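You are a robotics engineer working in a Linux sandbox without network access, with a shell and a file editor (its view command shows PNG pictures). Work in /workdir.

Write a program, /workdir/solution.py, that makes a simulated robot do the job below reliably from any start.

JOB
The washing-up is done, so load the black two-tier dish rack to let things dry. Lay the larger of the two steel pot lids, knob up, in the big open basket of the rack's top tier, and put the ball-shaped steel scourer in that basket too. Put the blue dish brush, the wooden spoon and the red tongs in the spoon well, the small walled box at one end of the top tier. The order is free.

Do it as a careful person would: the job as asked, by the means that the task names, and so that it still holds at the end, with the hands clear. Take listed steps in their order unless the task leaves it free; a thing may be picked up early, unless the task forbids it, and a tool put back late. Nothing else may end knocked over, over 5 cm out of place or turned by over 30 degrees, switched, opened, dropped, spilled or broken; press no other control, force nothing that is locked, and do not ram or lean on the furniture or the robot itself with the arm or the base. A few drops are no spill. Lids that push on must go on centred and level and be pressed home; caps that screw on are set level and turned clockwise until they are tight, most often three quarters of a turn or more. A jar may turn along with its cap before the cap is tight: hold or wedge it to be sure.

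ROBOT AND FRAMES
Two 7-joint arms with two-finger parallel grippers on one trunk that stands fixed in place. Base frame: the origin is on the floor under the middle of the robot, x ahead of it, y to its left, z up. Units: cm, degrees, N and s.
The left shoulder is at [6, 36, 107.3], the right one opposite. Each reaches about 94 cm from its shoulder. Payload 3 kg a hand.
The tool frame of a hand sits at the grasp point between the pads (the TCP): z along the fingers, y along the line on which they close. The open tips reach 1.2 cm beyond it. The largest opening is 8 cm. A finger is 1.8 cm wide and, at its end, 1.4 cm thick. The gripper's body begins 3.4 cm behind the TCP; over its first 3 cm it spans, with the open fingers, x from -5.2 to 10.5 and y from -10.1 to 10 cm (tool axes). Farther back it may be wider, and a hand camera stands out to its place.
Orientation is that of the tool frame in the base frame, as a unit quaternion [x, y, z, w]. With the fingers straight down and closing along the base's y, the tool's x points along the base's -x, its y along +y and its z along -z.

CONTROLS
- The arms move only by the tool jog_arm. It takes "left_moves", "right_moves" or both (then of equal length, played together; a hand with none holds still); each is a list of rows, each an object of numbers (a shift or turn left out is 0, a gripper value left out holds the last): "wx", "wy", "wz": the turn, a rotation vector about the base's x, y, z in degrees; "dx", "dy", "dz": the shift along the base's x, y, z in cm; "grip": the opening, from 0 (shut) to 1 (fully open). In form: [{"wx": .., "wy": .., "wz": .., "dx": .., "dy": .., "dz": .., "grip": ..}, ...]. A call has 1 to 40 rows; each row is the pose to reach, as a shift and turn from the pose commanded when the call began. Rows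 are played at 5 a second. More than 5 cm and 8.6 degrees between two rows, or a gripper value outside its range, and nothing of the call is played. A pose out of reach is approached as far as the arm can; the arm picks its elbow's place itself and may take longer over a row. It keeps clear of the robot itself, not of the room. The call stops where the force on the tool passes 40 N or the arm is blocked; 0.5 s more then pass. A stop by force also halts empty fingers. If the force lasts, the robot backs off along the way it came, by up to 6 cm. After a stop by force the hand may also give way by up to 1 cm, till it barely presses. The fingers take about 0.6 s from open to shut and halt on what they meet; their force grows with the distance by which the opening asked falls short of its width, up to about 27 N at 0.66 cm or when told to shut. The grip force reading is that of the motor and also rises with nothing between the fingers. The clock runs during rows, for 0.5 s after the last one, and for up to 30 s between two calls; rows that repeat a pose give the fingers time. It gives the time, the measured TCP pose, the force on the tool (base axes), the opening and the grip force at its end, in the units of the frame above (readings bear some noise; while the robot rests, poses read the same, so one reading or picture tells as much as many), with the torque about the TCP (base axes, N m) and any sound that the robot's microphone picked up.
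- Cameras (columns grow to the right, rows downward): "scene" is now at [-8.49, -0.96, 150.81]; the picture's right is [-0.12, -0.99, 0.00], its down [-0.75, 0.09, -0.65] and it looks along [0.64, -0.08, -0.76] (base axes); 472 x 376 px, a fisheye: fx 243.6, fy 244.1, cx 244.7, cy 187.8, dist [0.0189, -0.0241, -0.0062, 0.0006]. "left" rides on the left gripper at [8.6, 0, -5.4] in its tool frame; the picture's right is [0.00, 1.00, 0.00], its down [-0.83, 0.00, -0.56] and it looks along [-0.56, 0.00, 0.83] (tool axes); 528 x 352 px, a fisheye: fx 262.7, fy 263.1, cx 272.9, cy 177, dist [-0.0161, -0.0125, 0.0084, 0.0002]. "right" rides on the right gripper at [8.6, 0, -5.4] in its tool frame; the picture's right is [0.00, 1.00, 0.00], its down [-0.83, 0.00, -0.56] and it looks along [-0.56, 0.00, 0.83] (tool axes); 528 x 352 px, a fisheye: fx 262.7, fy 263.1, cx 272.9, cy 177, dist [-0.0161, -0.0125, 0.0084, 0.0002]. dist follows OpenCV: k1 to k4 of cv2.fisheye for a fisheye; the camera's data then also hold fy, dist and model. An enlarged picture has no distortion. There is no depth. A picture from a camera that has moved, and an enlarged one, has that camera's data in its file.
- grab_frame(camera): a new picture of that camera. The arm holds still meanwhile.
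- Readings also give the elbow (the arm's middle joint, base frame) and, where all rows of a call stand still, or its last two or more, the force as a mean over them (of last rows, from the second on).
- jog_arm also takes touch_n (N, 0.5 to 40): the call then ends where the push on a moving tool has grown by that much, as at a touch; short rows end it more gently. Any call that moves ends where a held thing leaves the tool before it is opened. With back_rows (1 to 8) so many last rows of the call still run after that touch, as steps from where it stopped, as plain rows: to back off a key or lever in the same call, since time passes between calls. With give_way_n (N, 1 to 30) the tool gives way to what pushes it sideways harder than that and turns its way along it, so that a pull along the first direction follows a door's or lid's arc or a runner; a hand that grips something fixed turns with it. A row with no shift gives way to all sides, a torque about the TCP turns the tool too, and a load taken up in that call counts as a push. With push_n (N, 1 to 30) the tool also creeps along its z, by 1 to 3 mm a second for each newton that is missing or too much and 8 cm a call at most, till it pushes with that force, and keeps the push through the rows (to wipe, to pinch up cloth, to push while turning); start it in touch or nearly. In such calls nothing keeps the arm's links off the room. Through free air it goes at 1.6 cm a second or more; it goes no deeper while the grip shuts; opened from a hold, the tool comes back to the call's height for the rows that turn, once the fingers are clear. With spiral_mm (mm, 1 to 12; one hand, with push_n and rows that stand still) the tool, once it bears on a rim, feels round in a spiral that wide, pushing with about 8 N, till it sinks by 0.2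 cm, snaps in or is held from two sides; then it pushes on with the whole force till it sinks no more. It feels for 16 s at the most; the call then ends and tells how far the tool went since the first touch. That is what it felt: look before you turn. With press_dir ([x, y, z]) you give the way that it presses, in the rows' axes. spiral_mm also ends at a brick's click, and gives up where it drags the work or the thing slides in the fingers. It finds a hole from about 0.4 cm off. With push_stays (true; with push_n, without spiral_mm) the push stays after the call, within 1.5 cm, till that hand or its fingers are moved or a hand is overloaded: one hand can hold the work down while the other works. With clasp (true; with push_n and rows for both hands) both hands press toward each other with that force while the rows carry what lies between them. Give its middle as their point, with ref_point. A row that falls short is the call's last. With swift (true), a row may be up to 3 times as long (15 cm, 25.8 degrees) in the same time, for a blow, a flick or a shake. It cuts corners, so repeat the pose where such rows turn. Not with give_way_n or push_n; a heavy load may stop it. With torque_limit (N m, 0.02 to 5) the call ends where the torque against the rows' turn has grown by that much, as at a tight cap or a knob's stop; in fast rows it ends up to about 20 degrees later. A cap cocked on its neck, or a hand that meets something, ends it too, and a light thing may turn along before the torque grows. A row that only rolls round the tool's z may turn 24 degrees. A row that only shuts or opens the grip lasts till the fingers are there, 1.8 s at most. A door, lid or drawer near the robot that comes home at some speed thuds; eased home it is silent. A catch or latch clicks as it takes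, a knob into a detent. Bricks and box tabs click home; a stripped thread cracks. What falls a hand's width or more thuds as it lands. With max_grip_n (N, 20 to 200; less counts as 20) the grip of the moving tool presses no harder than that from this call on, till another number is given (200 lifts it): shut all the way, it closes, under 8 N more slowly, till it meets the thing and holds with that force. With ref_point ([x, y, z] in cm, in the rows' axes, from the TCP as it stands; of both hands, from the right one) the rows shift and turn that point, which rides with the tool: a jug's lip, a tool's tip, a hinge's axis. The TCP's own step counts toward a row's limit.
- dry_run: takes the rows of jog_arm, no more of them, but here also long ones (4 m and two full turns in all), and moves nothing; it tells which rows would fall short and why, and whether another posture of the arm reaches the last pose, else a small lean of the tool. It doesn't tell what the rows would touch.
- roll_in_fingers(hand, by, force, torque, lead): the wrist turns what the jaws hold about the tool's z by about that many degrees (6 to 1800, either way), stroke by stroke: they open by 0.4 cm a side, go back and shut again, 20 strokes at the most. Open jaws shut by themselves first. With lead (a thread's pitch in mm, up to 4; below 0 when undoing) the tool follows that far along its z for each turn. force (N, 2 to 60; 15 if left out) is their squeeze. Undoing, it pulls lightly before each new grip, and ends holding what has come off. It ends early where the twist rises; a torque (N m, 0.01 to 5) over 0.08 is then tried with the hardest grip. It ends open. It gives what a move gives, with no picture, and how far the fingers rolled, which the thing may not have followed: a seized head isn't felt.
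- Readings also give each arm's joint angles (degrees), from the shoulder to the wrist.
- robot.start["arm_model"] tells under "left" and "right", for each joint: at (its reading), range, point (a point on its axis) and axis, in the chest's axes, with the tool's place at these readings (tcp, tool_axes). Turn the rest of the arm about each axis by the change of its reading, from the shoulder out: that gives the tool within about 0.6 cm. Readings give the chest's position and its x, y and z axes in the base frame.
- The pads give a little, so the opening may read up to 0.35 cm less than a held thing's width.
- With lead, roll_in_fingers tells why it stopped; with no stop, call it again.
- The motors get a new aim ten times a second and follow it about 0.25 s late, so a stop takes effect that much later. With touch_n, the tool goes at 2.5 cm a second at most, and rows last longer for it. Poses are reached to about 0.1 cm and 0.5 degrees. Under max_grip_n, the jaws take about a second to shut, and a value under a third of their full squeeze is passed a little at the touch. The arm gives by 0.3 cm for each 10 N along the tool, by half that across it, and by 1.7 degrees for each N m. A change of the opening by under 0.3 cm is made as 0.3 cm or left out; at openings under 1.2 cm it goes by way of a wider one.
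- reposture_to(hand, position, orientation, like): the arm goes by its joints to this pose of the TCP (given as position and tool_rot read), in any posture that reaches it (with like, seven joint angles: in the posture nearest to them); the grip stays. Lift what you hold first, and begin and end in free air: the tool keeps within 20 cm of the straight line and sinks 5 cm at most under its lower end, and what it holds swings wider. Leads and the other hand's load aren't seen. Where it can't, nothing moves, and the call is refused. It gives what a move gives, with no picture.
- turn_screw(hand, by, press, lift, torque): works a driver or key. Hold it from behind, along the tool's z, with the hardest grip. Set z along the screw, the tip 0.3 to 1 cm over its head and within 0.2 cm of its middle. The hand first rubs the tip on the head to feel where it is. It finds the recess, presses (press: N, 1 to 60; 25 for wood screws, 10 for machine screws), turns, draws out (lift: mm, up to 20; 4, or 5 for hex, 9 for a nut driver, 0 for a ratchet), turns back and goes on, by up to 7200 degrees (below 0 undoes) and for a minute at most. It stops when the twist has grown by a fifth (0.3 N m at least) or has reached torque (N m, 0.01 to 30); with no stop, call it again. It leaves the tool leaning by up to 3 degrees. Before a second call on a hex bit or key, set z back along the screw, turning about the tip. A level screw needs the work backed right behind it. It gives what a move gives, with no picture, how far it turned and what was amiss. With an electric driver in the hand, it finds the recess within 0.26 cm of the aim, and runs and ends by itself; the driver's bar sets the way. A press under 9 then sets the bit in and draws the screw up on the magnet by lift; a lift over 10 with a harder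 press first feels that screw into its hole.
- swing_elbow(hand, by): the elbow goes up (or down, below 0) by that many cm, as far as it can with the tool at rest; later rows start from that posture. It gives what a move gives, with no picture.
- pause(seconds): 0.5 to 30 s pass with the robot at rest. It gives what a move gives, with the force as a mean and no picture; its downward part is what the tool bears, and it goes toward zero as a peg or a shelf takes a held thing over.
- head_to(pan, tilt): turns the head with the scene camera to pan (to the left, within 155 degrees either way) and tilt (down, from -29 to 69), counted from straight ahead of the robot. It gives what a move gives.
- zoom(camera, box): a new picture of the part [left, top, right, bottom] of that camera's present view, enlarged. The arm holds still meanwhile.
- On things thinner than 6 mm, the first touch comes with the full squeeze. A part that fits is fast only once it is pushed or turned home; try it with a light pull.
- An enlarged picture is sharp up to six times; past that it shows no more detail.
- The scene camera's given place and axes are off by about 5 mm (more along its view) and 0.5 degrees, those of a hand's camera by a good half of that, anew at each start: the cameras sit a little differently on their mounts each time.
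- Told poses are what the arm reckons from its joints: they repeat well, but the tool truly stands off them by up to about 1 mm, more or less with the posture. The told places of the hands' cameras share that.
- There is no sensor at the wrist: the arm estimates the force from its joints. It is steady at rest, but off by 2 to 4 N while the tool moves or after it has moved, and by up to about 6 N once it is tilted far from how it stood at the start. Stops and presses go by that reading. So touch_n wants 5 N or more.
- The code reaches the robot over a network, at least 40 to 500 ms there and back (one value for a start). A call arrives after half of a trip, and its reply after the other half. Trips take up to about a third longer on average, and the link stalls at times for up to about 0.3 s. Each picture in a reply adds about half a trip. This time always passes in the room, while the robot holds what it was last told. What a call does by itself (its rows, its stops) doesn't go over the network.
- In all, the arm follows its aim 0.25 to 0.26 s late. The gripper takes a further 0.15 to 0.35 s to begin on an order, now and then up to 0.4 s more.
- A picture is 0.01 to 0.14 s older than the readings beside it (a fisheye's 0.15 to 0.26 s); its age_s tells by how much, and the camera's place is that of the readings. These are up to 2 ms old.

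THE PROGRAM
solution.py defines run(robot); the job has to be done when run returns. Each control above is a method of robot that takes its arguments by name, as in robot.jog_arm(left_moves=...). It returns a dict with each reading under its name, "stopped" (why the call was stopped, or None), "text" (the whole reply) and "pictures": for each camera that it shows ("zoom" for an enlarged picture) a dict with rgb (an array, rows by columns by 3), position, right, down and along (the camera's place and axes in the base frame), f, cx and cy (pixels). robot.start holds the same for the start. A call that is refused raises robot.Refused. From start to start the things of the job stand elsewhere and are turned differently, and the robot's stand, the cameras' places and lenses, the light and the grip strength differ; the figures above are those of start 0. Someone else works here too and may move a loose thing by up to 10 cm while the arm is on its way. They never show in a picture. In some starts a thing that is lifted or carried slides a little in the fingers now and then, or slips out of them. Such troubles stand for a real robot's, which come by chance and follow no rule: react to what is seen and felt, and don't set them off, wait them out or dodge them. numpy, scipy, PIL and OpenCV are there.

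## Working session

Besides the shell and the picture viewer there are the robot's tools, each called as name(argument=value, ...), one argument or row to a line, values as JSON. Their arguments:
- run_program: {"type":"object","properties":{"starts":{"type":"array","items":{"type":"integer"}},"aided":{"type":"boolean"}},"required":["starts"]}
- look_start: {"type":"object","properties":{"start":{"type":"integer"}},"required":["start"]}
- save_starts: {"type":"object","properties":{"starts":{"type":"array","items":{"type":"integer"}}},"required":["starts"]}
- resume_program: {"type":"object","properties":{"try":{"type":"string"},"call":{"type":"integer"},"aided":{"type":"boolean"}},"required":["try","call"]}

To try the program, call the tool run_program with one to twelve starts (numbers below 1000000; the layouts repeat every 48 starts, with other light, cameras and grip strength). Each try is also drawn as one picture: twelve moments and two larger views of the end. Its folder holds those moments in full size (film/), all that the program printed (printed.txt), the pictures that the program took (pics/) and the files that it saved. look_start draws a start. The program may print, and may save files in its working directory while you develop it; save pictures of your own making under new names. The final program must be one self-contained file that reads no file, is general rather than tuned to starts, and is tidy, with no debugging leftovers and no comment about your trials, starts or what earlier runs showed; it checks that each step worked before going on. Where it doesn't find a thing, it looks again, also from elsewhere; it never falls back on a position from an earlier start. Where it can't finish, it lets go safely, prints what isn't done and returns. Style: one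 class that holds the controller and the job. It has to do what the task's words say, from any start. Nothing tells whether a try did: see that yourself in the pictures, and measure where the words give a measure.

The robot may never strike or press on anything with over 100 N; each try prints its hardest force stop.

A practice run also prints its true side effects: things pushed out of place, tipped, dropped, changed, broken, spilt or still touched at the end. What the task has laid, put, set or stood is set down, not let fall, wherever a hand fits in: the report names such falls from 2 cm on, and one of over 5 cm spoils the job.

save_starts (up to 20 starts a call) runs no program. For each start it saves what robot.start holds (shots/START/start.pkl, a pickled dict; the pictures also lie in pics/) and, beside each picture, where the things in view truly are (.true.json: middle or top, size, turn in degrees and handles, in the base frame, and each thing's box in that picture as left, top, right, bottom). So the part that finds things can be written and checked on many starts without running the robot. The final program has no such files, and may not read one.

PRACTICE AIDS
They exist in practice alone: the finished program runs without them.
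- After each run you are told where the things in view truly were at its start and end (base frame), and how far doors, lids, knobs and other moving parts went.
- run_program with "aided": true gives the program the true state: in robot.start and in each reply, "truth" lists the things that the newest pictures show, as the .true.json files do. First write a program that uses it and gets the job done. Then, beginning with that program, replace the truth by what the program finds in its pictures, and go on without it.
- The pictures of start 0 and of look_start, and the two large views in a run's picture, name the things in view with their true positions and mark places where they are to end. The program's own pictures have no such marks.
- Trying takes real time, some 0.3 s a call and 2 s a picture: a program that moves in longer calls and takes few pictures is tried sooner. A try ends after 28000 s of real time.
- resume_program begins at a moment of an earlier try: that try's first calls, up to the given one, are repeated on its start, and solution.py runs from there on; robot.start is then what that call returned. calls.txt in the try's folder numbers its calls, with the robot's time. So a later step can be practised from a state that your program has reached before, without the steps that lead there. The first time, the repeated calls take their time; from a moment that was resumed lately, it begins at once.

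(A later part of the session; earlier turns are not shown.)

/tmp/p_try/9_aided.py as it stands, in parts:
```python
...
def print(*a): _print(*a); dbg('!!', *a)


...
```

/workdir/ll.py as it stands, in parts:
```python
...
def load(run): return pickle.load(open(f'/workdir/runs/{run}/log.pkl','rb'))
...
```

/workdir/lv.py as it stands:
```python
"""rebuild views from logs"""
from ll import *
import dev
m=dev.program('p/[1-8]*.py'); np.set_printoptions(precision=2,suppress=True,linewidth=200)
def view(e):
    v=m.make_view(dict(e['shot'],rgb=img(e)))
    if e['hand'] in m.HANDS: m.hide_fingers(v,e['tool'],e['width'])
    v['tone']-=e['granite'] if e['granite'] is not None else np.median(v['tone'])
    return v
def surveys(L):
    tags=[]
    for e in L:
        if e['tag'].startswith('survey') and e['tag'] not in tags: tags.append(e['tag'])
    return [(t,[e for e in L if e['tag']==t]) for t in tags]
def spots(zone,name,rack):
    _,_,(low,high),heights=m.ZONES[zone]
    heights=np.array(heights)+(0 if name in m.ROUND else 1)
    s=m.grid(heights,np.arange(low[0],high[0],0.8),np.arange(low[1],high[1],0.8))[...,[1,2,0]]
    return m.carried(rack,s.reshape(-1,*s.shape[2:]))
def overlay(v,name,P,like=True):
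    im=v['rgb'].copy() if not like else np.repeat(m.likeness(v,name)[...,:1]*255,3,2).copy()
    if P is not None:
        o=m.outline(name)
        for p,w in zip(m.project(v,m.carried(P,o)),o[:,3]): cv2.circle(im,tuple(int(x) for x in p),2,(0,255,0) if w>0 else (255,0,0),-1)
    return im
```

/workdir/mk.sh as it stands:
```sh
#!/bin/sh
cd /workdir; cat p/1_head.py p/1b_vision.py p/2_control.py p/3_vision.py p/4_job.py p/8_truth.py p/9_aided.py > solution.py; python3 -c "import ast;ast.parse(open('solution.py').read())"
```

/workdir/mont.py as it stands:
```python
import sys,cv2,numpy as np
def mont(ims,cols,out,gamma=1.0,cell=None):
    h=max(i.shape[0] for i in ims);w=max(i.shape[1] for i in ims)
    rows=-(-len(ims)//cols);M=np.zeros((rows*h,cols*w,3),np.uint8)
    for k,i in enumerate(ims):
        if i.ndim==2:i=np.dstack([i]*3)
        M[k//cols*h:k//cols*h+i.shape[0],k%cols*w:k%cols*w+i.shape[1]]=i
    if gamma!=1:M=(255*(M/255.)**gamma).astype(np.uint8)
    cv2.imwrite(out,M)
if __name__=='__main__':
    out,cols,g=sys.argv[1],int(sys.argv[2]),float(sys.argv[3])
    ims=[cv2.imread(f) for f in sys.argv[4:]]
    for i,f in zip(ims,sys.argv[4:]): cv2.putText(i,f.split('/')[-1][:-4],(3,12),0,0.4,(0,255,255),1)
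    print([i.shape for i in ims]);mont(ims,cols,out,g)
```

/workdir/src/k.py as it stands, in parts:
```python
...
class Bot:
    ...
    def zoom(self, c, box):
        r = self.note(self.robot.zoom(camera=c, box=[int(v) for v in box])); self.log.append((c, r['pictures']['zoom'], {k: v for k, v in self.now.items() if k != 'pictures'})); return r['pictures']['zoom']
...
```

View /workdir/m0.png

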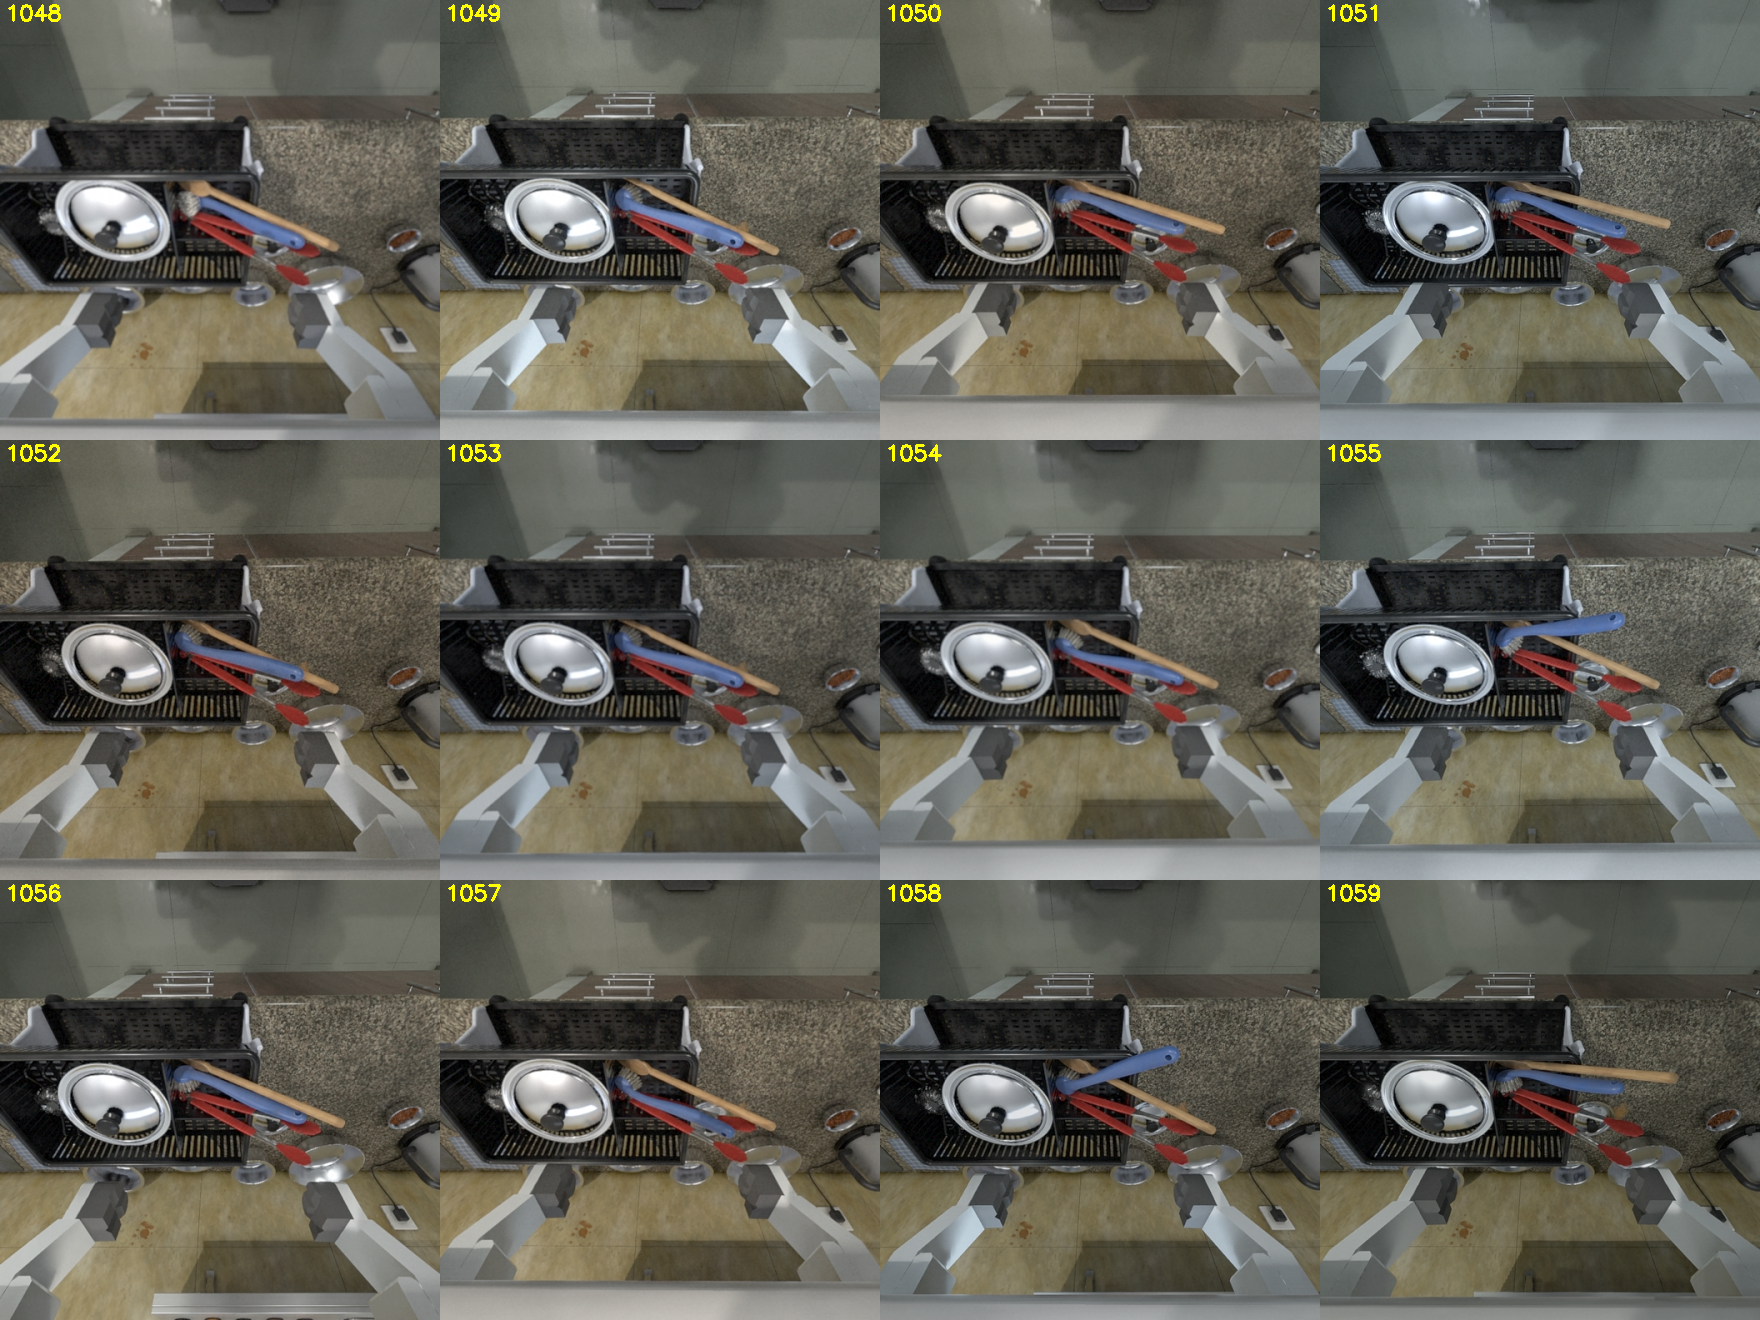

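run_program(
  starts=[1060,1061,1062,1063,1064,1065,1066,1067,1068,1069,1070,1071],
)

```text
start 1060: the program ran to its end; ended at 622 s after 322 calls; force stops 0; side effects: none; picture: runs/043_start1060/film.png
truly, at the start (base frame, cm): large steel lid middle [66.1, 12.8, 88.9], turned -175.0 degrees; dish rack top basket top [69.3, -31.5, 103.6], turned 180.0 degrees; steel scourer middle [59.1, 33.6, 87.7], turned 2.0 degrees; dish brush middle [86.0, 31.0, 88.0], turned -88.0 degrees; dish rack spoon well top [63.9, -9.8, 103.6], turned 180.0 degrees; wooden spoon middle [70.0, 45.0, 86.8], turned 180.0 degrees
truly, at the end (base frame, cm): large steel lid middle [69.3, -28.7, 111.1], turned 156.0 degrees; dish rack top basket top [69.3, -31.6, 103.6], turned 180.0 degrees; steel scourer middle [69.4, -42.8, 105.7], turned -76.0 degrees; dish brush middle [62.0, -6.8, 111.9], turned -75.0 degrees; wooden spoon middle [59.6, -4.6, 113.0], turned -89.0 degrees; tongs middle [65.7, -5.0, 112.9], turned 94.0 degrees
truly, parts that move: kettle lid turns from 0 (shut) to 82 (open) degrees: -0 at the start, -0 to -0 on the way, -0 at the end; kettle switch turns from 0 (shut) to 14 (open) degrees: 0 at the start, 0 to 0 on the way, 0 at the end; kitchen scale tare button slides from 0 (shut) to 2 (open) mm: -0 at the start, -0 to -0 on the way, -0 at the end; top drawer slides from 0 (shut) to 515 (open) mm: -0 at the start, -0 to -0 on the way, -0 at the end; right low cupboard door turns from 0 (shut) to 108 (open) degrees: 0 at the start, 0 to 0 on the way, 0 at the end
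tongs: it has left the fingers
The rack is loaded.

start 1061: the program ran to its end; ended at 574 s after 268 calls; force stops 0; side effects: none; picture: runs/043_start1061/film.png
truly, at the start (base frame, cm): large steel lid middle [64.0, 16.2, 88.9], turned 100.0 degrees; dish rack top basket top [64.3, -31.5, 103.6], turned 180.0 degrees; steel scourer middle [67.8, 36.3, 87.7], turned -154.0 degrees; dish brush middle [81.0, 31.0, 88.0], turned -88.0 degrees; dish rack spoon well top [58.9, -9.8, 103.6], turned 180.0 degrees; wooden spoon middle [65.0, 45.0, 86.8], turned 180.0 degrees; tongs middle [65.5, -58.5, 87.5], turned 180.0 degrees
truly, at the end (base frame, cm): large steel lid middle [63.9, -28.2, 111.2], turned 68.0 degrees; dish rack top basket top [64.3, -31.5, 103.6], turned 180.0 degrees; steel scourer middle [64.3, -42.4, 105.7], turned 134.0 degrees; dish brush middle [57.0, -6.6, 112.3], turned -83.0 degrees; dish rack spoon well top [58.9, -9.8, 103.6], turned 180.0 degrees; wooden spoon middle [55.0, -4.5, 113.0], turned -91.0 degrees; tongs middle [60.4, -4.7, 113.1], turned 94.0 degrees
truly, parts that move: kettle lid turns from 0 (shut) to 82 (open) degrees: -0 at the start, -0 to -0 on the way, -0 at the end; kitchen scale tare button slides from 0 (shut) to 2 (open) mm: -0 at the start, -0 to -0 on the way, -0 at the end; kettle switch turns from 0 (shut) to 14 (open) degrees: 0 at the start, 0 to 0 on the way, 0 at the end; top drawer slides from 0 (shut) to 515 (open) mm: -0 at the start, -0 to -0 on the way, -0 at the end; second drawer slides from 0 (shut) to 515 (open) mm: 0 at the start, 0 to 0 on the way, 0 at the end; right low cupboard door turns from 0 (shut) to 108 (open) degrees: 0 at the start, 0 to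 0 on the way, 0 at the end
large lid: it is no longer where it was seen
The rack is loaded.

start 1062: the program ran to its end; ended at 491 s after 273 calls; force stops 0; side effects: none; picture: runs/043_start1062/film.png
truly, at the start (base frame, cm): large steel lid middle [64.0, 17.0, 88.9], turned 180.0 degrees; dish rack top basket top [64.4, -31.5, 103.6], turned -180.0 degrees; steel scourer middle [69.4, 34.6, 87.7], turned -36.0 degrees; dish brush middle [81.0, 31.0, 88.0], turned -88.0 degrees; dish rack spoon well top [59.0, -9.8, 103.6], turned -180.0 degrees; wooden spoon middle [65.0, 45.0, 86.8], turned 180.0 degrees; tongs middle [70.8, -57.1, 87.5], turned -176.0 degrees; dish rack middle [62.5, -24.4, 99.7], turned -180.0 degrees
truly, at the end (base frame, cm): large steel lid middle [63.8, -27.6, 111.1], turned 152.0 degrees; dish rack top basket top [64.3, -31.5, 103.6], turned -180.0 degrees; steel scourer middle [64.4, -41.1, 105.3], turned -106.0 degrees; dish brush middle [58.6, -7.5, 113.5], turned -86.0 degrees; dish rack spoon well top [58.9, -9.8, 103.6], turned -180.0 degrees; wooden spoon middle [55.6, -4.6, 112.9], turned -93.0 degrees; tongs middle [60.5, -5.1, 112.8], turned 95.0 degrees
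truly, parts that move: kettle lid turns from 0 (shut) to 82 (open) degrees: -0 at the start, -0 to -0 on the way, -0 at the end; kitchen scale tare button slides from 0 (shut) to 2 (open) mm: -0 at the start, -0 to -0 on the way, -0 at the end; kettle switch turns from 0 (shut) to 14 (open) degrees: 0 at the start, 0 to 0 on the way, 0 at the end; top drawer slides from 0 (shut) to 515 (open) mm: -0 at the start, -0 to -0 on the way, -0 at the end; second drawer slides from 0 (shut) to 515 (open) mm: 0 at the start, 0 to 0 on the way, 0 at the end; right low cupboard door turns from 0 (shut) to 108 (open) degrees: 0 at the start, 0 to 0 on the way, 0 at the end
large lid: the fingers did not take it (opening 0.0 cm)
The rack is loaded.

start 1063: the program ran to its end; ended at 749 s after 339 calls; force stops 0; side effects: none; picture: runs/043_start1063/film.png
truly, at the start (base frame, cm): large steel lid middle [65.6, 12.1, 88.9], turned 93.0 degrees; dish rack top basket top [69.3, -31.5, 103.6], turned 180.0 degrees; steel scourer middle [67.0, 34.3, 87.7], turned -37.0 degrees; dish brush middle [86.0, 31.0, 88.0], turned -88.0 degrees; dish rack spoon well top [63.9, -9.8, 103.6], turned 180.0 degrees; wooden spoon middle [70.0, 45.0, 86.8], turned 180.0 degrees; tongs middle [78.6, -58.5, 87.5], turned 3.0 degrees; dish rack middle [67.5, -24.5, 99.7], turned 180.0 degrees
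truly, at the end (base frame, cm): large steel lid middle [69.4, -28.0, 111.1], turned 66.0 degrees; dish rack top basket top [69.3, -31.5, 103.6], turned 180.0 degrees; steel scourer middle [69.5, -41.6, 105.3], turned -10.0 degrees; dish brush middle [62.0, -6.6, 112.2], turned -81.0 degrees; dish rack spoon well top [63.9, -9.8, 103.6], turned 180.0 degrees; wooden spoon middle [60.6, -4.4, 113.0], turned -98.0 degrees; tongs middle [65.6, -5.1, 112.8], turned 94.0 degrees
truly, parts that move: kitchen scale tare button slides from 0 (shut) to 2 (open) mm: -0 at the start, -0 to -0 on the way, -0 at the end; kettle lid turns from 0 (shut) to 82 (open) degrees: -0 at the start, -0 to -0 on the way, -0 at the end; kettle switch turns from 0 (shut) to 14 (open) degrees: 0 at the start, 0 to 0 on the way, 0 at the end; top drawer slides from 0 (shut) to 515 (open) mm: -0 at the start, -0 to -0 on the way, -0 at the end; right low cupboard door turns from 0 (shut) to 108 (open) degrees: 0 at the start, 0 to 0 on the way, 0 at the end
scourer: it has left the fingers
dish brush: it has left the fingers
The rack is loaded.

start 1064: the program ran to its end; ended at 437 s after 250 calls; force stops 0; side effects: none; picture: runs/043_start1064/film.png
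truly, at the start (base frame, cm): large steel lid middle [66.2, 18.5, 88.9], turned -103.0 degrees; dish rack top basket top [69.3, -26.5, 103.6], turned 180.0 degrees; steel scourer middle [59.0, 38.9, 87.7], turned 39.0 degrees; dish brush middle [86.0, 36.0, 88.0], turned -88.0 degrees; dish rack spoon well top [63.9, -4.8, 103.6], turned 180.0 degrees; wooden spoon middle [65.9, 52.7, 86.8], turned -14.0 degrees; tongs middle [70.6, -55.0, 87.5], turned 180.0 degrees
truly, at the end (base frame, cm): large steel lid middle [68.8, -23.4, 111.2], turned -132.0 degrees; dish rack top basket top [69.3, -26.5, 103.6], turned 180.0 degrees; steel scourer middle [69.5, -37.3, 105.6], turned -46.0 degrees; dish brush middle [62.0, -2.1, 112.9], turned -79.0 degrees; dish rack spoon well top [63.9, -4.8, 103.6], turned 180.0 degrees; wooden spoon middle [60.4, 0.6, 113.0], turned -94.0 degrees; tongs middle [64.9, -0.1, 112.8], turned 94.0 degrees
truly, parts that move: kitchen scale tare button slides from 0 (shut) to 2 (open) mm: -0 at the start, -0 to -0 on the way, -0 at the end; kettle switch turns from 0 (shut) to 14 (open) degrees: 0 at the start, 0 to 0 on the way, 0 at the end; kettle lid turns from 0 (shut) to 82 (open) degrees: -0 at the start, -0 to -0 on the way, -0 at the end; top drawer slides from 0 (shut) to 515 (open) mm: -0 at the start, -0 to -0 on the way, -0 at the end; right low cupboard door turns from 0 (shut) to 108 (open) degrees: 0 at the start, 0 to 0 on the way, 0 at the end
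scourer: it is no longer where it was seen
The rack is loaded.

start 1065: the program ran to its end; ended at 433 s after 246 calls; force stops 0; side effects: none; picture: runs/043_start1065/film.png
truly, at the start (base frame, cm): large steel lid middle [60.6, 17.2, 88.9], turned -168.0 degrees; dish rack top basket top [64.3, -31.5, 103.6], turned 180.0 degrees; steel scourer middle [59.0, 36.7, 87.7], turned -98.0 degrees; dish brush middle [81.0, 31.0, 88.0], turned -88.0 degrees; dish rack spoon well top [58.9, -9.8, 103.6], turned 180.0 degrees; wooden spoon middle [65.0, 45.0, 86.8], turned 180.0 degrees; tongs middle [65.5, -58.5, 87.5], turned 180.0 degrees
truly, at the end (base frame, cm): large steel lid middle [64.4, -28.0, 111.1], turned 158.0 degrees; dish rack top basket top [64.3, -31.5, 103.6], turned 180.0 degrees; steel scourer middle [64.5, -42.3, 105.6], turned 165.0 degrees; dish brush middle [56.9, -7.0, 113.1], turned -83.0 degrees; wooden spoon middle [56.0, -4.2, 113.1], turned -95.0 degrees; tongs middle [60.3, -5.1, 112.9], turned 94.0 degrees
truly, parts that move: kettle lid turns from 0 (shut) to 82 (open) degrees: -0 at the start, -0 to -0 on the way, -0 at the end; kitchen scale tare button slides from 0 (shut) to 2 (open) mm: -0 at the start, -0 to -0 on the way, -0 at the end; kettle switch turns from 0 (shut) to 14 (open) degrees: 0 at the start, 0 to 0 on the way, 0 at the end; top drawer slides from 0 (shut) to 515 (open) mm: -0 at the start, -0 to -0 on the way, -0 at the end; right low cupboard door turns from 0 (shut) to 108 (open) degrees: 0 at the start, 0 to 0 on the way, 0 at the end
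scourer: it is no longer where it was seen
The rack is loaded.

start 1066: the program ran to its end; ended at 429 s after 225 calls; force stops 0; side effects: none; picture: runs/043_start1066/film.png
truly, at the start (base frame, cm): large steel lid middle [63.7, 14.2, 88.9], turned -4.0 degrees; dish rack top basket top [64.3, -31.5, 103.6], turned 180.0 degrees; steel scourer middle [55.1, 36.2, 87.7], turned -95.0 degrees; dish brush middle [81.0, 31.0, 88.0], turned -88.0 degrees; dish rack spoon well top [58.9, -9.8, 103.6], turned 180.0 degrees; wooden spoon middle [65.0, 45.0, 86.8], turned 180.0 degrees; dish rack middle [62.5, -24.5, 99.7], turned 180.0 degrees
truly, at the end (base frame, cm): large steel lid middle [64.6, -28.8, 111.2], turned -34.0 degrees; dish rack top basket top [64.3, -31.5, 103.6], turned 180.0 degrees; steel scourer middle [64.5, -41.5, 105.3], turned 176.0 degrees; dish brush middle [58.1, -7.1, 112.9], turned -81.0 degrees; dish rack spoon well top [58.9, -9.8, 103.6], turned 180.0 degrees; wooden spoon middle [56.0, -4.5, 113.0], turned -95.0 degrees; tongs middle [60.7, -5.1, 112.9], turned 94.0 degrees
truly, parts that move: kettle lid turns from 0 (shut) to 82 (open) degrees: -0 at the start, -0 to -0 on the way, -0 at the end; kitchen scale tare button slides from 0 (shut) to 2 (open) mm: -0 at the start, -0 to -0 on the way, -0 at the end; kettle switch turns from 0 (shut) to 14 (open) degrees: 0 at the start, 0 to 0 on the way, 0 at the end; top drawer slides from 0 (shut) to 515 (open) mm: -0 at the start, -0 to -0 on the way, -0 at the end; right low cupboard door turns from 0 (shut) to 108 (open) degrees: 0 at the start, 0 to 0 on the way, 0 at the end
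The rack is loaded.

start 1067: the program ran to its end; ended at 425 s after 221 calls; force stops 0; side effects: none; picture: runs/043_start1067/film.png
truly, at the start (base frame, cm): large steel lid middle [66.2, 10.5, 88.9], turned -173.0 degrees; dish rack top basket top [64.4, -36.5, 103.6], turned -180.0 degrees; steel scourer middle [61.7, 30.2, 87.7], turned -132.0 degrees; dish brush middle [84.2, 28.4, 88.0], turned -89.0 degrees; dish rack spoon well top [59.0, -14.8, 103.6], turned -180.0 degrees; wooden spoon middle [62.1, 41.1, 86.8], turned -180.0 degrees; tongs middle [69.9, -60.4, 87.5], turned -167.0 degrees
truly, at the end (base frame, cm): large steel lid middle [64.4, -33.2, 111.1], turned 155.0 degrees; dish rack top basket top [64.3, -36.5, 103.6], turned -180.0 degrees; steel scourer middle [64.4, -46.7, 105.3], turned 151.0 degrees; dish brush middle [56.5, -11.7, 111.9], turned -76.0 degrees; dish rack spoon well top [58.9, -14.8, 103.6], turned -180.0 degrees; wooden spoon middle [53.7, -9.5, 112.9], turned -87.0 degrees; tongs middle [59.9, -10.1, 112.8], turned 95.0 degrees; dish rack middle [62.5, -29.5, 99.7], turned -180.0 degrees
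truly, parts that move: kettle lid turns from 0 (shut) to 82 (open) degrees: -0 at the start, -0 to -0 on the way, -0 at the end; kitchen scale tare button slides from 0 (shut) to 2 (open) mm: -0 at the start, -0 to -0 on the way, -0 at the end; kettle switch turns from 0 (shut) to 14 (open) degrees: 0 at the start, 0 to 0 on the way, 0 at the end; top drawer slides from 0 (shut) to 515 (open) mm: -0 at the start, -0 to -0 on the way, -0 at the end; right low cupboard door turns from 0 (shut) to 108 (open) degrees: 0 at the start, 0 to 0 on the way, 0 at the end
The rack is loaded.

start 1068: the program ran to its end; ended at 818 s after 384 calls; force stops 0; side effects: none; picture: runs/043_start1068/film.png
truly, at the start (base frame, cm): large steel lid middle [62.3, 11.7, 88.9], turned -73.0 degrees; dish rack top basket top [64.3, -36.5, 103.6], turned 180.0 degrees; steel scourer middle [61.5, 31.4, 87.7], turned 154.0 degrees; dish brush middle [84.4, 29.0, 88.0], turned 91.0 degrees; dish rack spoon well top [58.9, -14.8, 103.6], turned 180.0 degrees; wooden spoon middle [65.0, 40.0, 86.8], turned 180.0 degrees; tongs middle [65.5, -63.5, 87.5], turned 180.0 degrees
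truly, at the end (base frame, cm): large steel lid middle [64.7, -33.0, 111.1], turned -110.0 degrees; dish rack top basket top [64.6, -36.5, 103.6], turned -180.0 degrees; steel scourer middle [64.9, -46.2, 105.3], turned 72.0 degrees; dish brush middle [57.3, -11.7, 111.9], turned -77.0 degrees; dish rack spoon well top [59.1, -14.9, 103.6], turned -180.0 degrees; wooden spoon middle [55.0, -9.6, 113.0], turned -92.0 degrees; tongs middle [60.4, -10.1, 112.8], turned 95.0 degrees; dish rack middle [62.7, -29.5, 99.7], turned -180.0 degrees
truly, parts that move: kettle lid turns from 0 (shut) to 82 (open) degrees: -0 at the start, -0 to -0 on the way, -0 at the end; kitchen scale tare button slides from 0 (shut) to 2 (open) mm: -0 at the start, -0 to -0 on the way, -0 at the end; kettle switch turns from 0 (shut) to 14 (open) degrees: 0 at the start, 0 to 0 on the way, 0 at the end; top drawer slides from 0 (shut) to 515 (open) mm: -0 at the start, -0 to -0 on the way, -0 at the end; right low cupboard door turns from 0 (shut) to 108 (open) degrees: 0 at the start, 0 to 0 on the way, 0 at the end
large lid: the fingers did not take it (opening 0.0 cm)
large lid: it has left the fingers
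large lid: the right hand met something on its way
large lid: the right hand met something on its way
The rack is loaded.

start 1069: the program ran to its end; ended at 545 s after 325 calls; force stops 0; side effects: none; picture: runs/043_start1069/film.png
truly, at the start (base frame, cm): large steel lid middle [61.8, 11.7, 88.9], turned -178.0 degrees; dish rack top basket top [64.3, -31.5, 103.6], turned 180.0 degrees; steel scourer middle [58.2, 33.8, 87.7], turned 170.0 degrees; dish brush middle [81.0, 31.0, 88.0], turned -88.0 degrees; dish rack spoon well top [58.9, -9.8, 103.6], turned 180.0 degrees; wooden spoon middle [65.0, 45.0, 86.8], turned 180.0 degrees; tongs middle [68.1, -56.0, 87.5], turned -15.0 degrees; dish rack middle [62.5, -24.5, 99.7], turned 180.0 degrees
truly, at the end (base frame, cm): large steel lid middle [64.9, -29.5, 111.2], turned 149.0 degrees; dish rack top basket top [65.0, -32.0, 103.6], turned -179.0 degrees; steel scourer middle [65.2, -43.1, 105.7], turned -41.0 degrees; dish brush middle [59.0, -8.1, 113.5], turned -87.0 degrees; dish rack spoon well top [59.2, -10.5, 103.6], turned -179.0 degrees; wooden spoon middle [55.9, -5.3, 112.9], turned -93.0 degrees; tongs middle [60.3, -5.4, 113.0], turned 94.0 degrees
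truly, parts that move: kettle lid turns from 0 (shut) to 82 (open) degrees: -0 at the start, -0 to -0 on the way, -0 at the end; kitchen scale tare button slides from 0 (shut) to 2 (open) mm: -0 at the start, -0 to -0 on the way, -0 at the end; kettle switch turns from 0 (shut) to 14 (open) degrees: 0 at the start, 0 to 0 on the way, 0 at the end; top drawer slides from 0 (shut) to 515 (open) mm: -0 at the start, -0 to -0 on the way, -0 at the end; right low cupboard door turns from 0 (shut) to 108 (open) degrees: 0 at the start, 0 to 0 on the way, 0 at the end
scourer: it has left the fingers
wooden spoon: it has left the fingers
wooden spoon: it has left the fingers
The rack is loaded.

start 1070: the program ran to its end; ended at 513 s after 289 calls; force stops 0; side effects: none; picture: runs/043_start1070/film.png
truly, at the start (base frame, cm): large steel lid middle [65.2, 9.3, 88.9], turned 15.0 degrees; dish rack top basket top [69.3, -36.5, 103.6], turned 180.0 degrees; steel scourer middle [63.7, 48.5, 87.7], turned 77.0 degrees; dish brush middle [80.1, 30.3, 88.0], turned 13.0 degrees; dish rack spoon well top [63.9, -14.8, 103.6], turned 180.0 degrees; wooden spoon middle [70.0, 40.0, 86.8], turned 180.0 degrees; tongs middle [76.2, -61.3, 87.5], turned 16.0 degrees
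truly, at the end (base frame, cm): large steel lid middle [68.8, -34.1, 111.2], turned -12.0 degrees; dish rack top basket top [69.6, -36.6, 103.6], turned -180.0 degrees; steel scourer middle [69.9, -47.7, 105.7], turned 15.0 degrees; dish brush middle [62.1, -11.8, 111.9], turned -76.0 degrees; dish rack spoon well top [64.0, -15.0, 103.6], turned -180.0 degrees; wooden spoon middle [59.9, -9.7, 113.0], turned -90.0 degrees; tongs middle [65.2, -10.1, 112.9], turned 95.0 degrees
truly, parts that move: kettle lid turns from 0 (shut) to 82 (open) degrees: -0 at the start, -0 to -0 on the way, -0 at the end; kettle switch turns from 0 (shut) to 14 (open) degrees: 0 at the start, 0 to 0 on the way, 0 at the end; kitchen scale tare button slides from 0 (shut) to 2 (open) mm: -0 at the start, -0 to -0 on the way, -0 at the end; top drawer slides from 0 (shut) to 515 (open) mm: -0 at the start, -0 to -0 on the way, -0 at the end; induction plate heat dial turns from 210 (shut) to 0 (open) degrees: 210 at the start, 210 to 210 on the way, 210 at the end; right low cupboard door turns from 0 (shut) to 108 (open) degrees: 0 at the start, 0 to 0 on the way, 0 at the end
large lid: it has left the fingers
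scourer: it has left the fingers
The rack is loaded.

start 1071: the program ran to its end; ended at 524 s after 286 calls; force stops 0; side effects: none; picture: runs/043_start1071/film.png
truly, at the start (base frame, cm): large steel lid middle [60.2, 13.9, 88.9], turned 87.0 degrees; dish rack top basket top [64.3, -31.5, 103.6], turned 180.0 degrees; steel scourer middle [53.8, 35.7, 87.7], turned -23.0 degrees; dish brush middle [81.0, 31.0, 88.0], turned -88.0 degrees; dish rack spoon well top [58.9, -9.8, 103.6], turned 180.0 degrees; wooden spoon middle [65.0, 45.0, 86.8], turned 180.0 degrees; tongs middle [73.0, -58.7, 87.5], turned 2.0 degrees; dish rack middle [62.5, -24.5, 99.7], turned 180.0 degrees
truly, at the end (base frame, cm): large steel lid middle [62.7, -28.2, 110.9], turned 51.0 degrees; dish rack top basket top [64.3, -31.5, 103.6], turned 180.0 degrees; steel scourer middle [64.4, -41.8, 105.3], turned -91.0 degrees; dish brush middle [53.9, -7.2, 111.7], turned -61.0 degrees; dish rack spoon well top [58.9, -9.8, 103.6], turned 180.0 degrees; wooden spoon middle [55.2, -4.5, 113.0], turned -96.0 degrees; tongs middle [59.8, -5.1, 112.9], turned 94.0 degrees
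truly, parts that move: kettle lid turns from 0 (shut) to 82 (open) degrees: -0 at the start, -0 to -0 on the way, -0 at the end; kitchen scale tare button slides from 0 (shut) to 2 (open) mm: -0 at the start, -0 to -0 on the way, -0 at the end; kettle switch turns from 0 (shut) to 14 (open) degrees: 0 at the start, 0 to 0 on the way, 0 at the end; top drawer slides from 0 (shut) to 515 (open) mm: -0 at the start, -0 to -0 on the way, -0 at the end; right low cupboard door turns from 0 (shut) to 108 (open) degrees: 0 at the start, 0 to 0 on the way, 0 at the end
large lid: it has left the fingers
The rack is loaded.
```

```bash
cd /workdir; diff runs/039_start1024/solution.py solution.py | grep -n "LID\|lid\|grip" | head -20; cat runs/043_start1068/printed.txt; python3 - <<'E'
import glob,json,numpy as np,cv2
from mont import mont
for d in ['runs/043_start1068','runs/043_start1062']:
    out=[]
    for f in sorted(glob.glob(d+'/pics/*_zoom.json')):
        j=json.load(open(f)); p=j['position']
        if p[2]<112: out.append(f); print(f[-14:],np.round(p,1))
    ims=[]
    for f in out[:6 if '1068' in d else 2]:
        im=cv2.resize(cv2.imread(f[:-4]+'png'),(440,440),interpolation=cv2.INTER_AREA); cv2.putText(im,d[-4:]+' '+f[-13:-10],(5,20),0,0.7,(0,255,255),2); ims.append(im)
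    globals().setdefault('A',[]).extend(ims)
mont(A,4,'m0.png',0.8)
E
```

```text
2:<         """The tool's pose in the frame of the utensil, which may have slid along or swung between the pads."""
4:>         """The tool's pose in the frame of the utensil, which may have slid along or swung between the pads.
large lid: the fingers did not take it (opening 0.0 cm)
large lid: it has left the fingers
large lid: the right hand met something on its way
large lid: the right hand met something on its way
The rack is loaded.
/034_zoom.json [ 62.9   3.4 103.4]
/073_zoom.json [ 74.8  10.7 105.8]
/112_zoom.json [ 75.4   8.9 105.8]
/164_zoom.json [ 75.1  10.6 105.7]
/213_zoom.json [ 59.3   9.7 100.4]
/250_zoom.json [ 59.6  23.3 100. ]
/276_zoom.json [ 68.3   4.1 100. ]
/313_zoom.json [80.  40.1 99.8]
/350_zoom.json [ 53.5 -67.  100.2]
/390_zoom.json [77.  20.6 95.5]
/409_zoom.json [72.8 15.5 96.5]
/034_zoom.json [ 55.3  16.6 103.4]
/068_zoom.json [ 65.3  19.8 103.4]
/099_zoom.json [ 65.    9.2 103.5]
/139_zoom.json [ 61.2  32.3 100. ]
/168_zoom.json [ 68.4   7.5 100. ]
/208_zoom.json [79.6 44.7 99.8]
/248_zoom.json [ 55.1 -63.1 100.3]
/291_zoom.json [78.9 46.6 99.6]
```

View /workdir/m0.png

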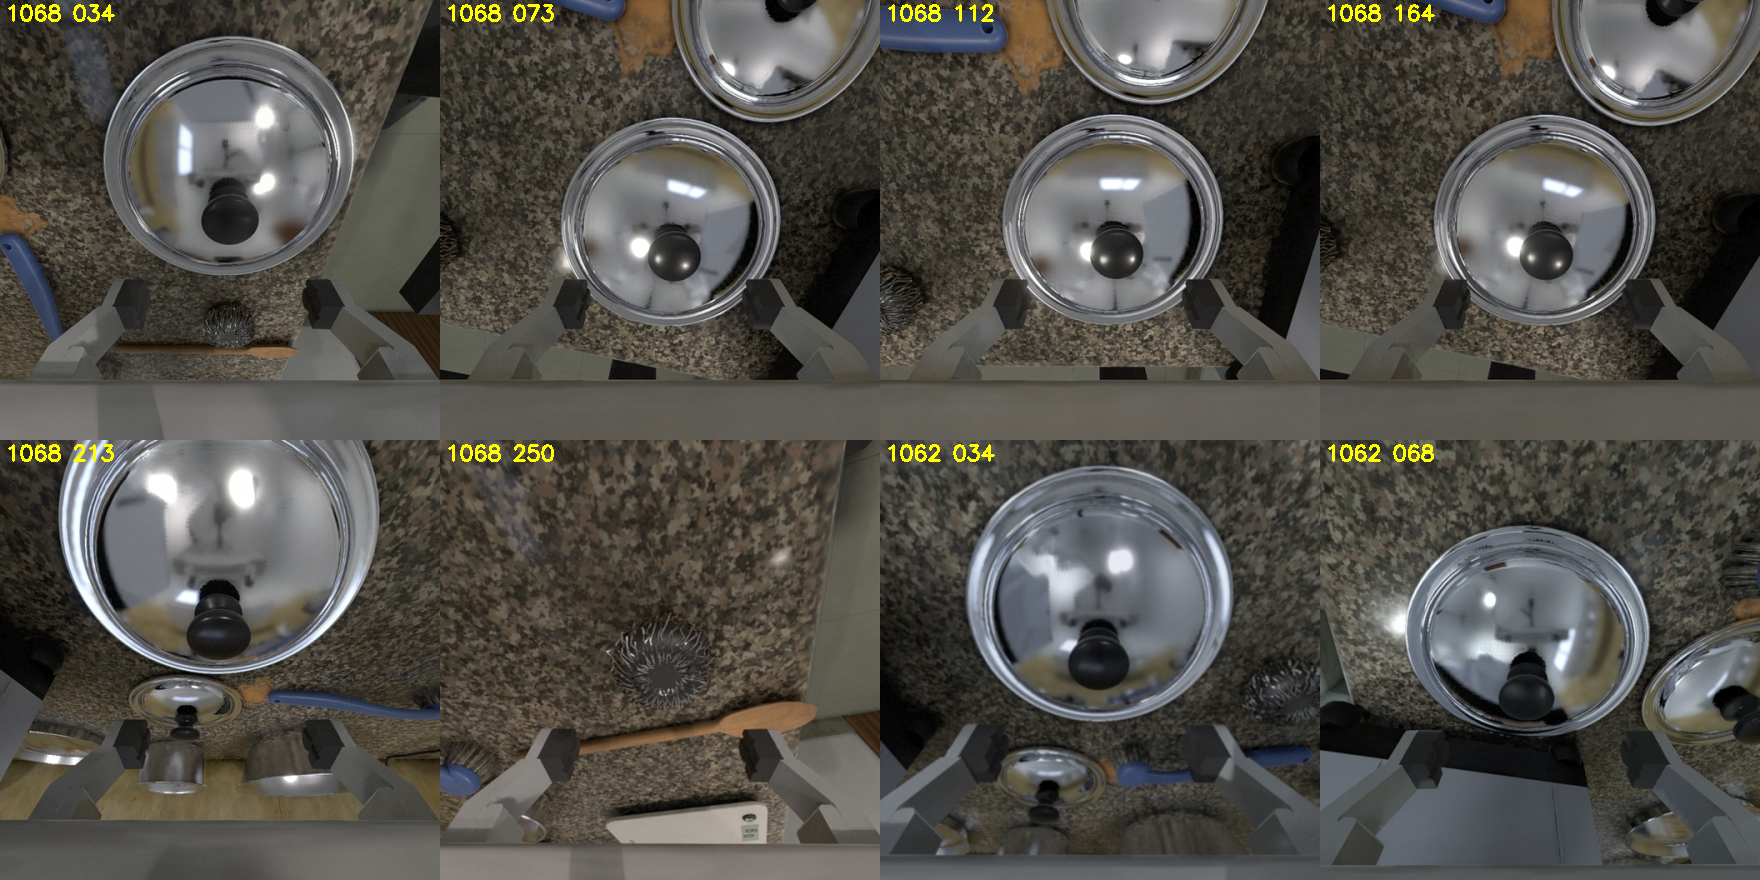

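```bash
cd /workdir; awk '$1>=22 && $1<=200 {printf "%s:%s%s ", $1, $2, substr($4,1,1)} END{print ""}' runs/043_start1068/calls.txt; cat mkx.sh; ls x; cat rp.py | head -30
```

```text
22:33.0r 23:33.4z 24:37.0r 25:40.0r 26:41.2j 27:44.8j 28:45.1z 29:46.6j 30:49.3j 31:51.4j 32:53.0j 33:56.9j 34:58.9j 35:62.0r 36:62.4z 37:64.1r 38:64.4z 39:67.6r 40:68.0z 41:70.4r 42:70.8z 43:75.3r 44:78.4r 45:78.8z 46:81.6r 47:82.0z 48:83.7r 49:84.1z 50:86.9r 51:87.2z 52:91.1r 53:93.9r 54:96.7r 55:97.9j 56:101.2j 57:101.5z 58:103.0j 59:105.7j 60:108.1j 61:109.7j 62:111.3j 63:114.7j 64:117.0j 65:119.3r 66:121.5r 67:123.8r 68:124.1z 69:125.8r 70:126.2z 71:128.6r 72:129.0z 73:131.4r 74:131.8z 75:136.0r 76:139.1r 77:139.5z 78:141.4r 79:141.8z 80:143.7r 81:144.1z 82:147.0r 83:147.3z 84:150.9r 85:153.7r 86:156.4r 87:157.7j 88:160.9j 89:161.3z 90:162.8j 91:165.4j 92:168.0j 93:169.7j 94:173.5j 95:176.0r 96:182.2j 97:183.6j 98:185.2j 99:186.8j 100:188.6j 101:191.9r 102:204.2j 103:210.1j 104:212.6j 105:215.2j 106:218.8j 107:220.5j 108:221.6j 109:224.3r 110:226.9r 111:227.3z 112:228.9r 113:229.3z 114:231.8r 115:232.1z 116:234.6r 117:234.9z 118:239.3r 119:241.9r 120:242.3z 121:244.3r 122:244.7z 123:246.4r 124:246.8z 125:248.9r 126:249.2z 127:252.8r 128:255.1r 129:257.3r 130:259.6r 131:260.9j 132:264.2j 133:264.5z 134:266.1j 135:268.8j 136:271.2j 137:272.9j 138:276.8j 139:279.4r 140:285.5j 141:287.1j 142:288.6j 143:290.5j 144:292.5j 145:295.9r 146:308.9j 147:314.3j 148:315.9j 149:318.6j 150:322.3j 151:323.9j 152:325.0j 153:328.0r 154:330.3r 155:332.5r 156:332.8z 157:334.5r 158:334.9z 159:338.1r 160:338.5z 161:340.9r 162:341.3z 163:345.8r 164:348.1r 165:348.5z 166:350.5r 167:350.9z 168:352.8r 169:353.2z 170:355.3r 171:355.7z 172:359.3r 173:362.2r 174:363.5j 175:366.8j 176:367.1z 177:368.6j 178:371.3j 179:373.2j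 180:374.8j 181:378.8j 182:381.3r 183:386.9j 184:389.7j 185:391.4j 186:394.1j 187:395.7j 188:397.4j 189:400.1r 190:400.4z 191:402.1r 192:402.5z 193:405.0r 194:405.4z 195:407.9r 196:408.2z 197:413.3r 198:416.4r 199:416.8z 200:419.5r 
#!/bin/sh
cd /workdir; ./mk.sh; cat x/$1.py >> solution.py
e1.py
sc.py
tip.py
"""replay: job state from a log up to a call number"""
from lv import *
class R: start={}
def state(run,upto,name,stowed=()):
    L=[e for e in load(run) if e['n']<=upto]; j=m.DishRackJob(R); j.rack=L[-1]['rack']; last={}
    for t,E in surveys(L): last[t.split()[1]]=E
    for z,E in last.items():
        V=[view(e) for e in E]; j.surveys[z]=[V]
        if z!='rack':
            r=m.measure_relief(V,j.rack[:2,3]+m.ZONES[z][2],m.COUNTER+np.arange(0,14,0.5)); j.relief[z]=r[j.rack_gap(r)>2]
    j.stowed={k:j.rack@(m.pose([0,-3.9,22.2]) if k==m.LID else m.pose([1,-17.5,17.6]) if k==m.SCOURER else m.shifted(m.leaning_in_well(k,0,0),[0,-0.8,0])) for k in stowed}
    zone=surveys(L)[-1][0].split()[1]
    return j,j.seek(name,zone,1),j.surveys[zone][0]
def plot(j,name,P,V,lo,hi,out='a.png',extra=()):
    area=j.rack[:2,3]+np.array([lo,hi]); sc=12
    im=np.ascontiguousarray(255*(m.from_above(V[1],V[1]['rgb'],area,86.5,sc)/255)**0.6).astype(np.uint8)
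    px=lambda p:(int((p[1]-area[0][1])*sc),int((p[0]-area[0][0])*sc))
    for p in j.clutter.data: cv2.circle(im,px(p),1,(255,int(min(255,max(0,(p[2]-86)*30))),0),-1)
    for p in m.carried(P,m.SHAPES[name]): cv2.circle(im,px(p),3,(0,255,0),-1)
    for p in extra: cv2.circle(im,px(p),3,(0,0,255),-1)
    cv2.imwrite(out,im[...,::-1])
```

View /workdir/runs/043_start1068/film.png

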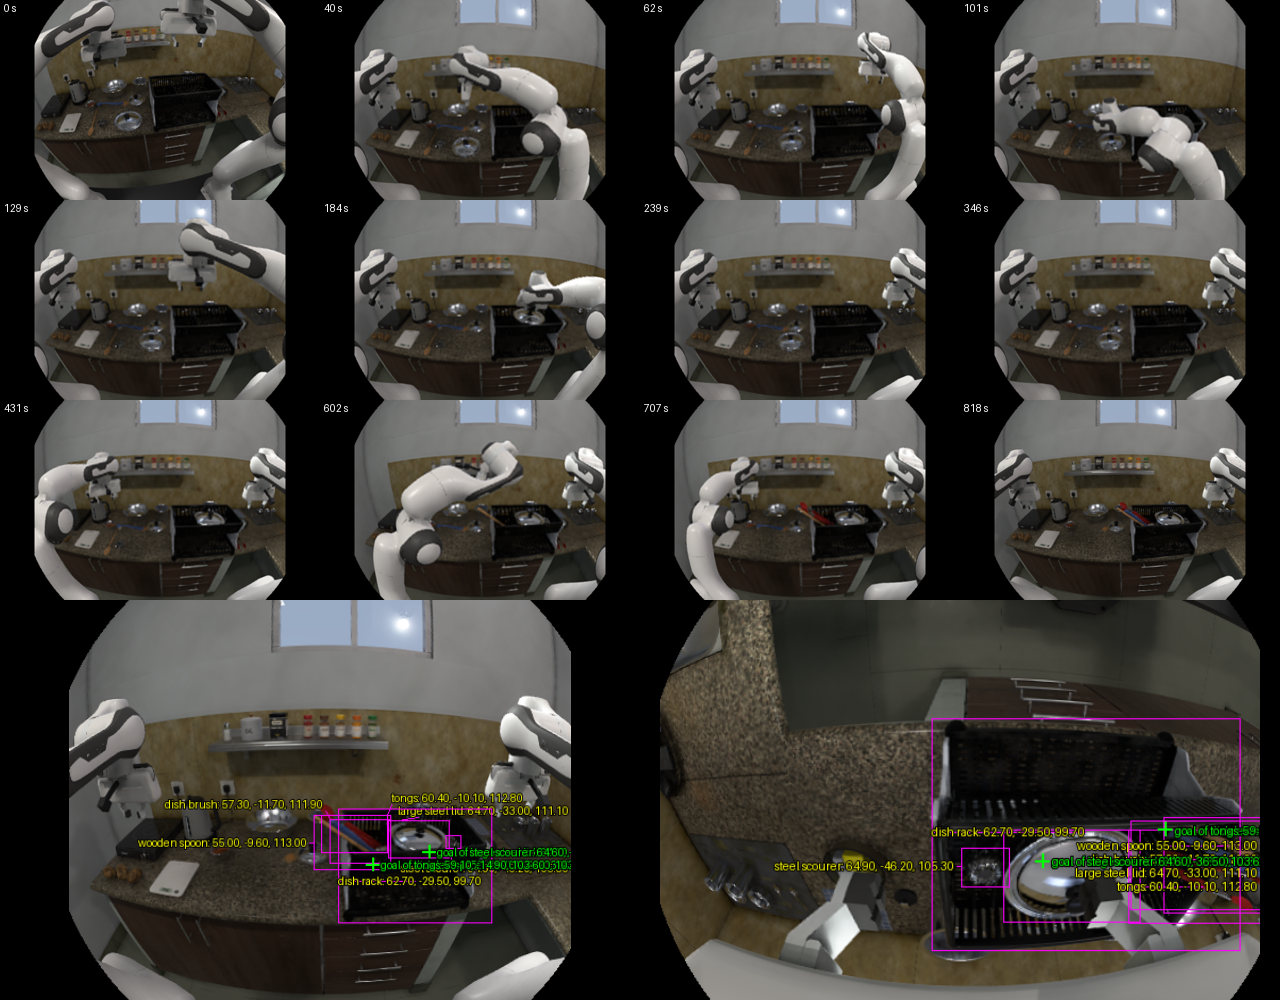

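```bash
cd /workdir; cp solution.py old/final_042.py; cat > solution.py <<'E'
import numpy as np
from scipy.spatial.transform import Rotation
def run(robot):
    s=robot.start
    print(s['text'][:1500])
    print(Rotation.from_quat(s['right_tool_rot']).as_matrix().round(2))
    r=robot.zoom(camera='scene',box=[290,170,400,280])
    for t in r.get('truth',[]):
        if 'lid' in t['name'] or 'basket' in t['name']: print(t)
    robot.grab_frame(camera='right')
E
```

```text
(no output)
```

resume_program(
  try="043_start1068",
  call=99,
  aided=true,
)

```text
start 1068: the program ran to its end; ended at 188 s after 2 calls; force stops 0; side effects: pot lid is still touched; picture: runs/044_start1068/film.png
truly, at the start (base frame, cm): large steel lid middle [62.3, 11.7, 88.9], turned -73.0 degrees; dish rack top basket top [64.3, -36.5, 103.6], turned 180.0 degrees; steel scourer middle [61.5, 31.4, 87.7], turned 154.0 degrees; dish brush middle [84.4, 29.0, 88.0], turned 91.0 degrees; dish rack spoon well top [58.9, -14.8, 103.6], turned 180.0 degrees; wooden spoon middle [65.0, 40.0, 86.8], turned 180.0 degrees; tongs middle [65.5, -63.5, 87.5], turned 180.0 degrees
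truly, at the end (base frame, cm): large steel lid middle [63.7, -32.1, 113.4], turned -88.0 degrees; dish rack top basket top [64.3, -36.5, 103.6], turned 180.0 degrees; steel scourer middle [61.5, 31.4, 87.7], turned 154.0 degrees; dish brush middle [84.4, 29.0, 88.0], turned 91.0 degrees; dish rack spoon well top [58.9, -14.8, 103.6], turned 180.0 degrees; wooden spoon middle [65.0, 40.0, 86.8], turned 180.0 degrees; tongs middle [65.5, -63.5, 87.5], turned 180.0 degrees; dish rack middle [62.5, -29.5, 99.7], turned 180.0 degrees
truly, parts that move: kettle lid turns from 0 (shut) to 82 (open) degrees: -0 at the start, -0 to -0 on the way, -0 at the end; kitchen scale tare button slides from 0 (shut) to 2 (open) mm: -0 at the start, -0 to -0 on the way, -0 at the end; kettle switch turns from 0 (shut) to 14 (open) degrees: 0 at the start, 0 to 0 on the way, 0 at the end; top drawer slides from 0 (shut) to 515 (open) mm: -0 at the start, -0 to -0 on the way, -0 at the end
time_s: 186.8
left_position: [40.01, 47.95, 130.4]
left_tool_rot: [0.001, 1.0, -0.002, 0.0]
left_contact_force: [-3.9, -2.0, -2.0]
left_torque: [0.16, -0.48, -0.08]
left_gripper_width: 8.0
left_finger_force: 0.2
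left_joint angles: [-19.7, -32.2, 0.1, 115.5, 0.2, 96.8, -19.6]
left_elbow: [-3.28, 32.7, 138.39]
right_position: [64.03, -32.47, 115.55]
right_tool_rot: [0.979, -0.127, 0.156, 0.018]
right_contact_force: [-0.8, -2.1, -6.0]
right_torque: [0.16, -0.25, 0.03]
right_gripper_width: 4.03
right_finger_force: 42.9
right_joint angles: [40.6, -7.1, -34.4, 117.9, -12.9, 51.5, -152.8]
right_elbow: [11.2, -37.7, 139.47]
right joints allow a turn about the tool's z of: [270.0, -80.0]
chest position: [0.01, -0.0, 107.3]
chest axes: [[1.0, 0.0, 0.0], [0.0, 1.0, 0.0001], [0.0, -0.0001, 1.0]]
head pan, tilt: [-0.9, 23.5]
stopped in row 4 (right hand): the force on the tool changed by as much as was asked; the commanded pose now lies on the row's line, as far along as the tool got
[[ 0.92 -0.25  0.3 ]
 [-0.24 -0.97 -0.07]
 [ 0.31 -0.   -0.95]]
{'name': 'large steel lid', 'centre': [63.7, -32.2, 113.4], 'size': [21.4, 21.4, 5.8], 'yaw': -88.0, 'tilt': 4, 'foot_top_z': [109.7, 117.2], 'handles': [[63.7, -32.3, 115.6]]}
{'name': 'dish rack top basket', 'top': [64.3, -36.5, 103.6], 'size': [22.0, 28.0], 'yaw': 180.0}
```

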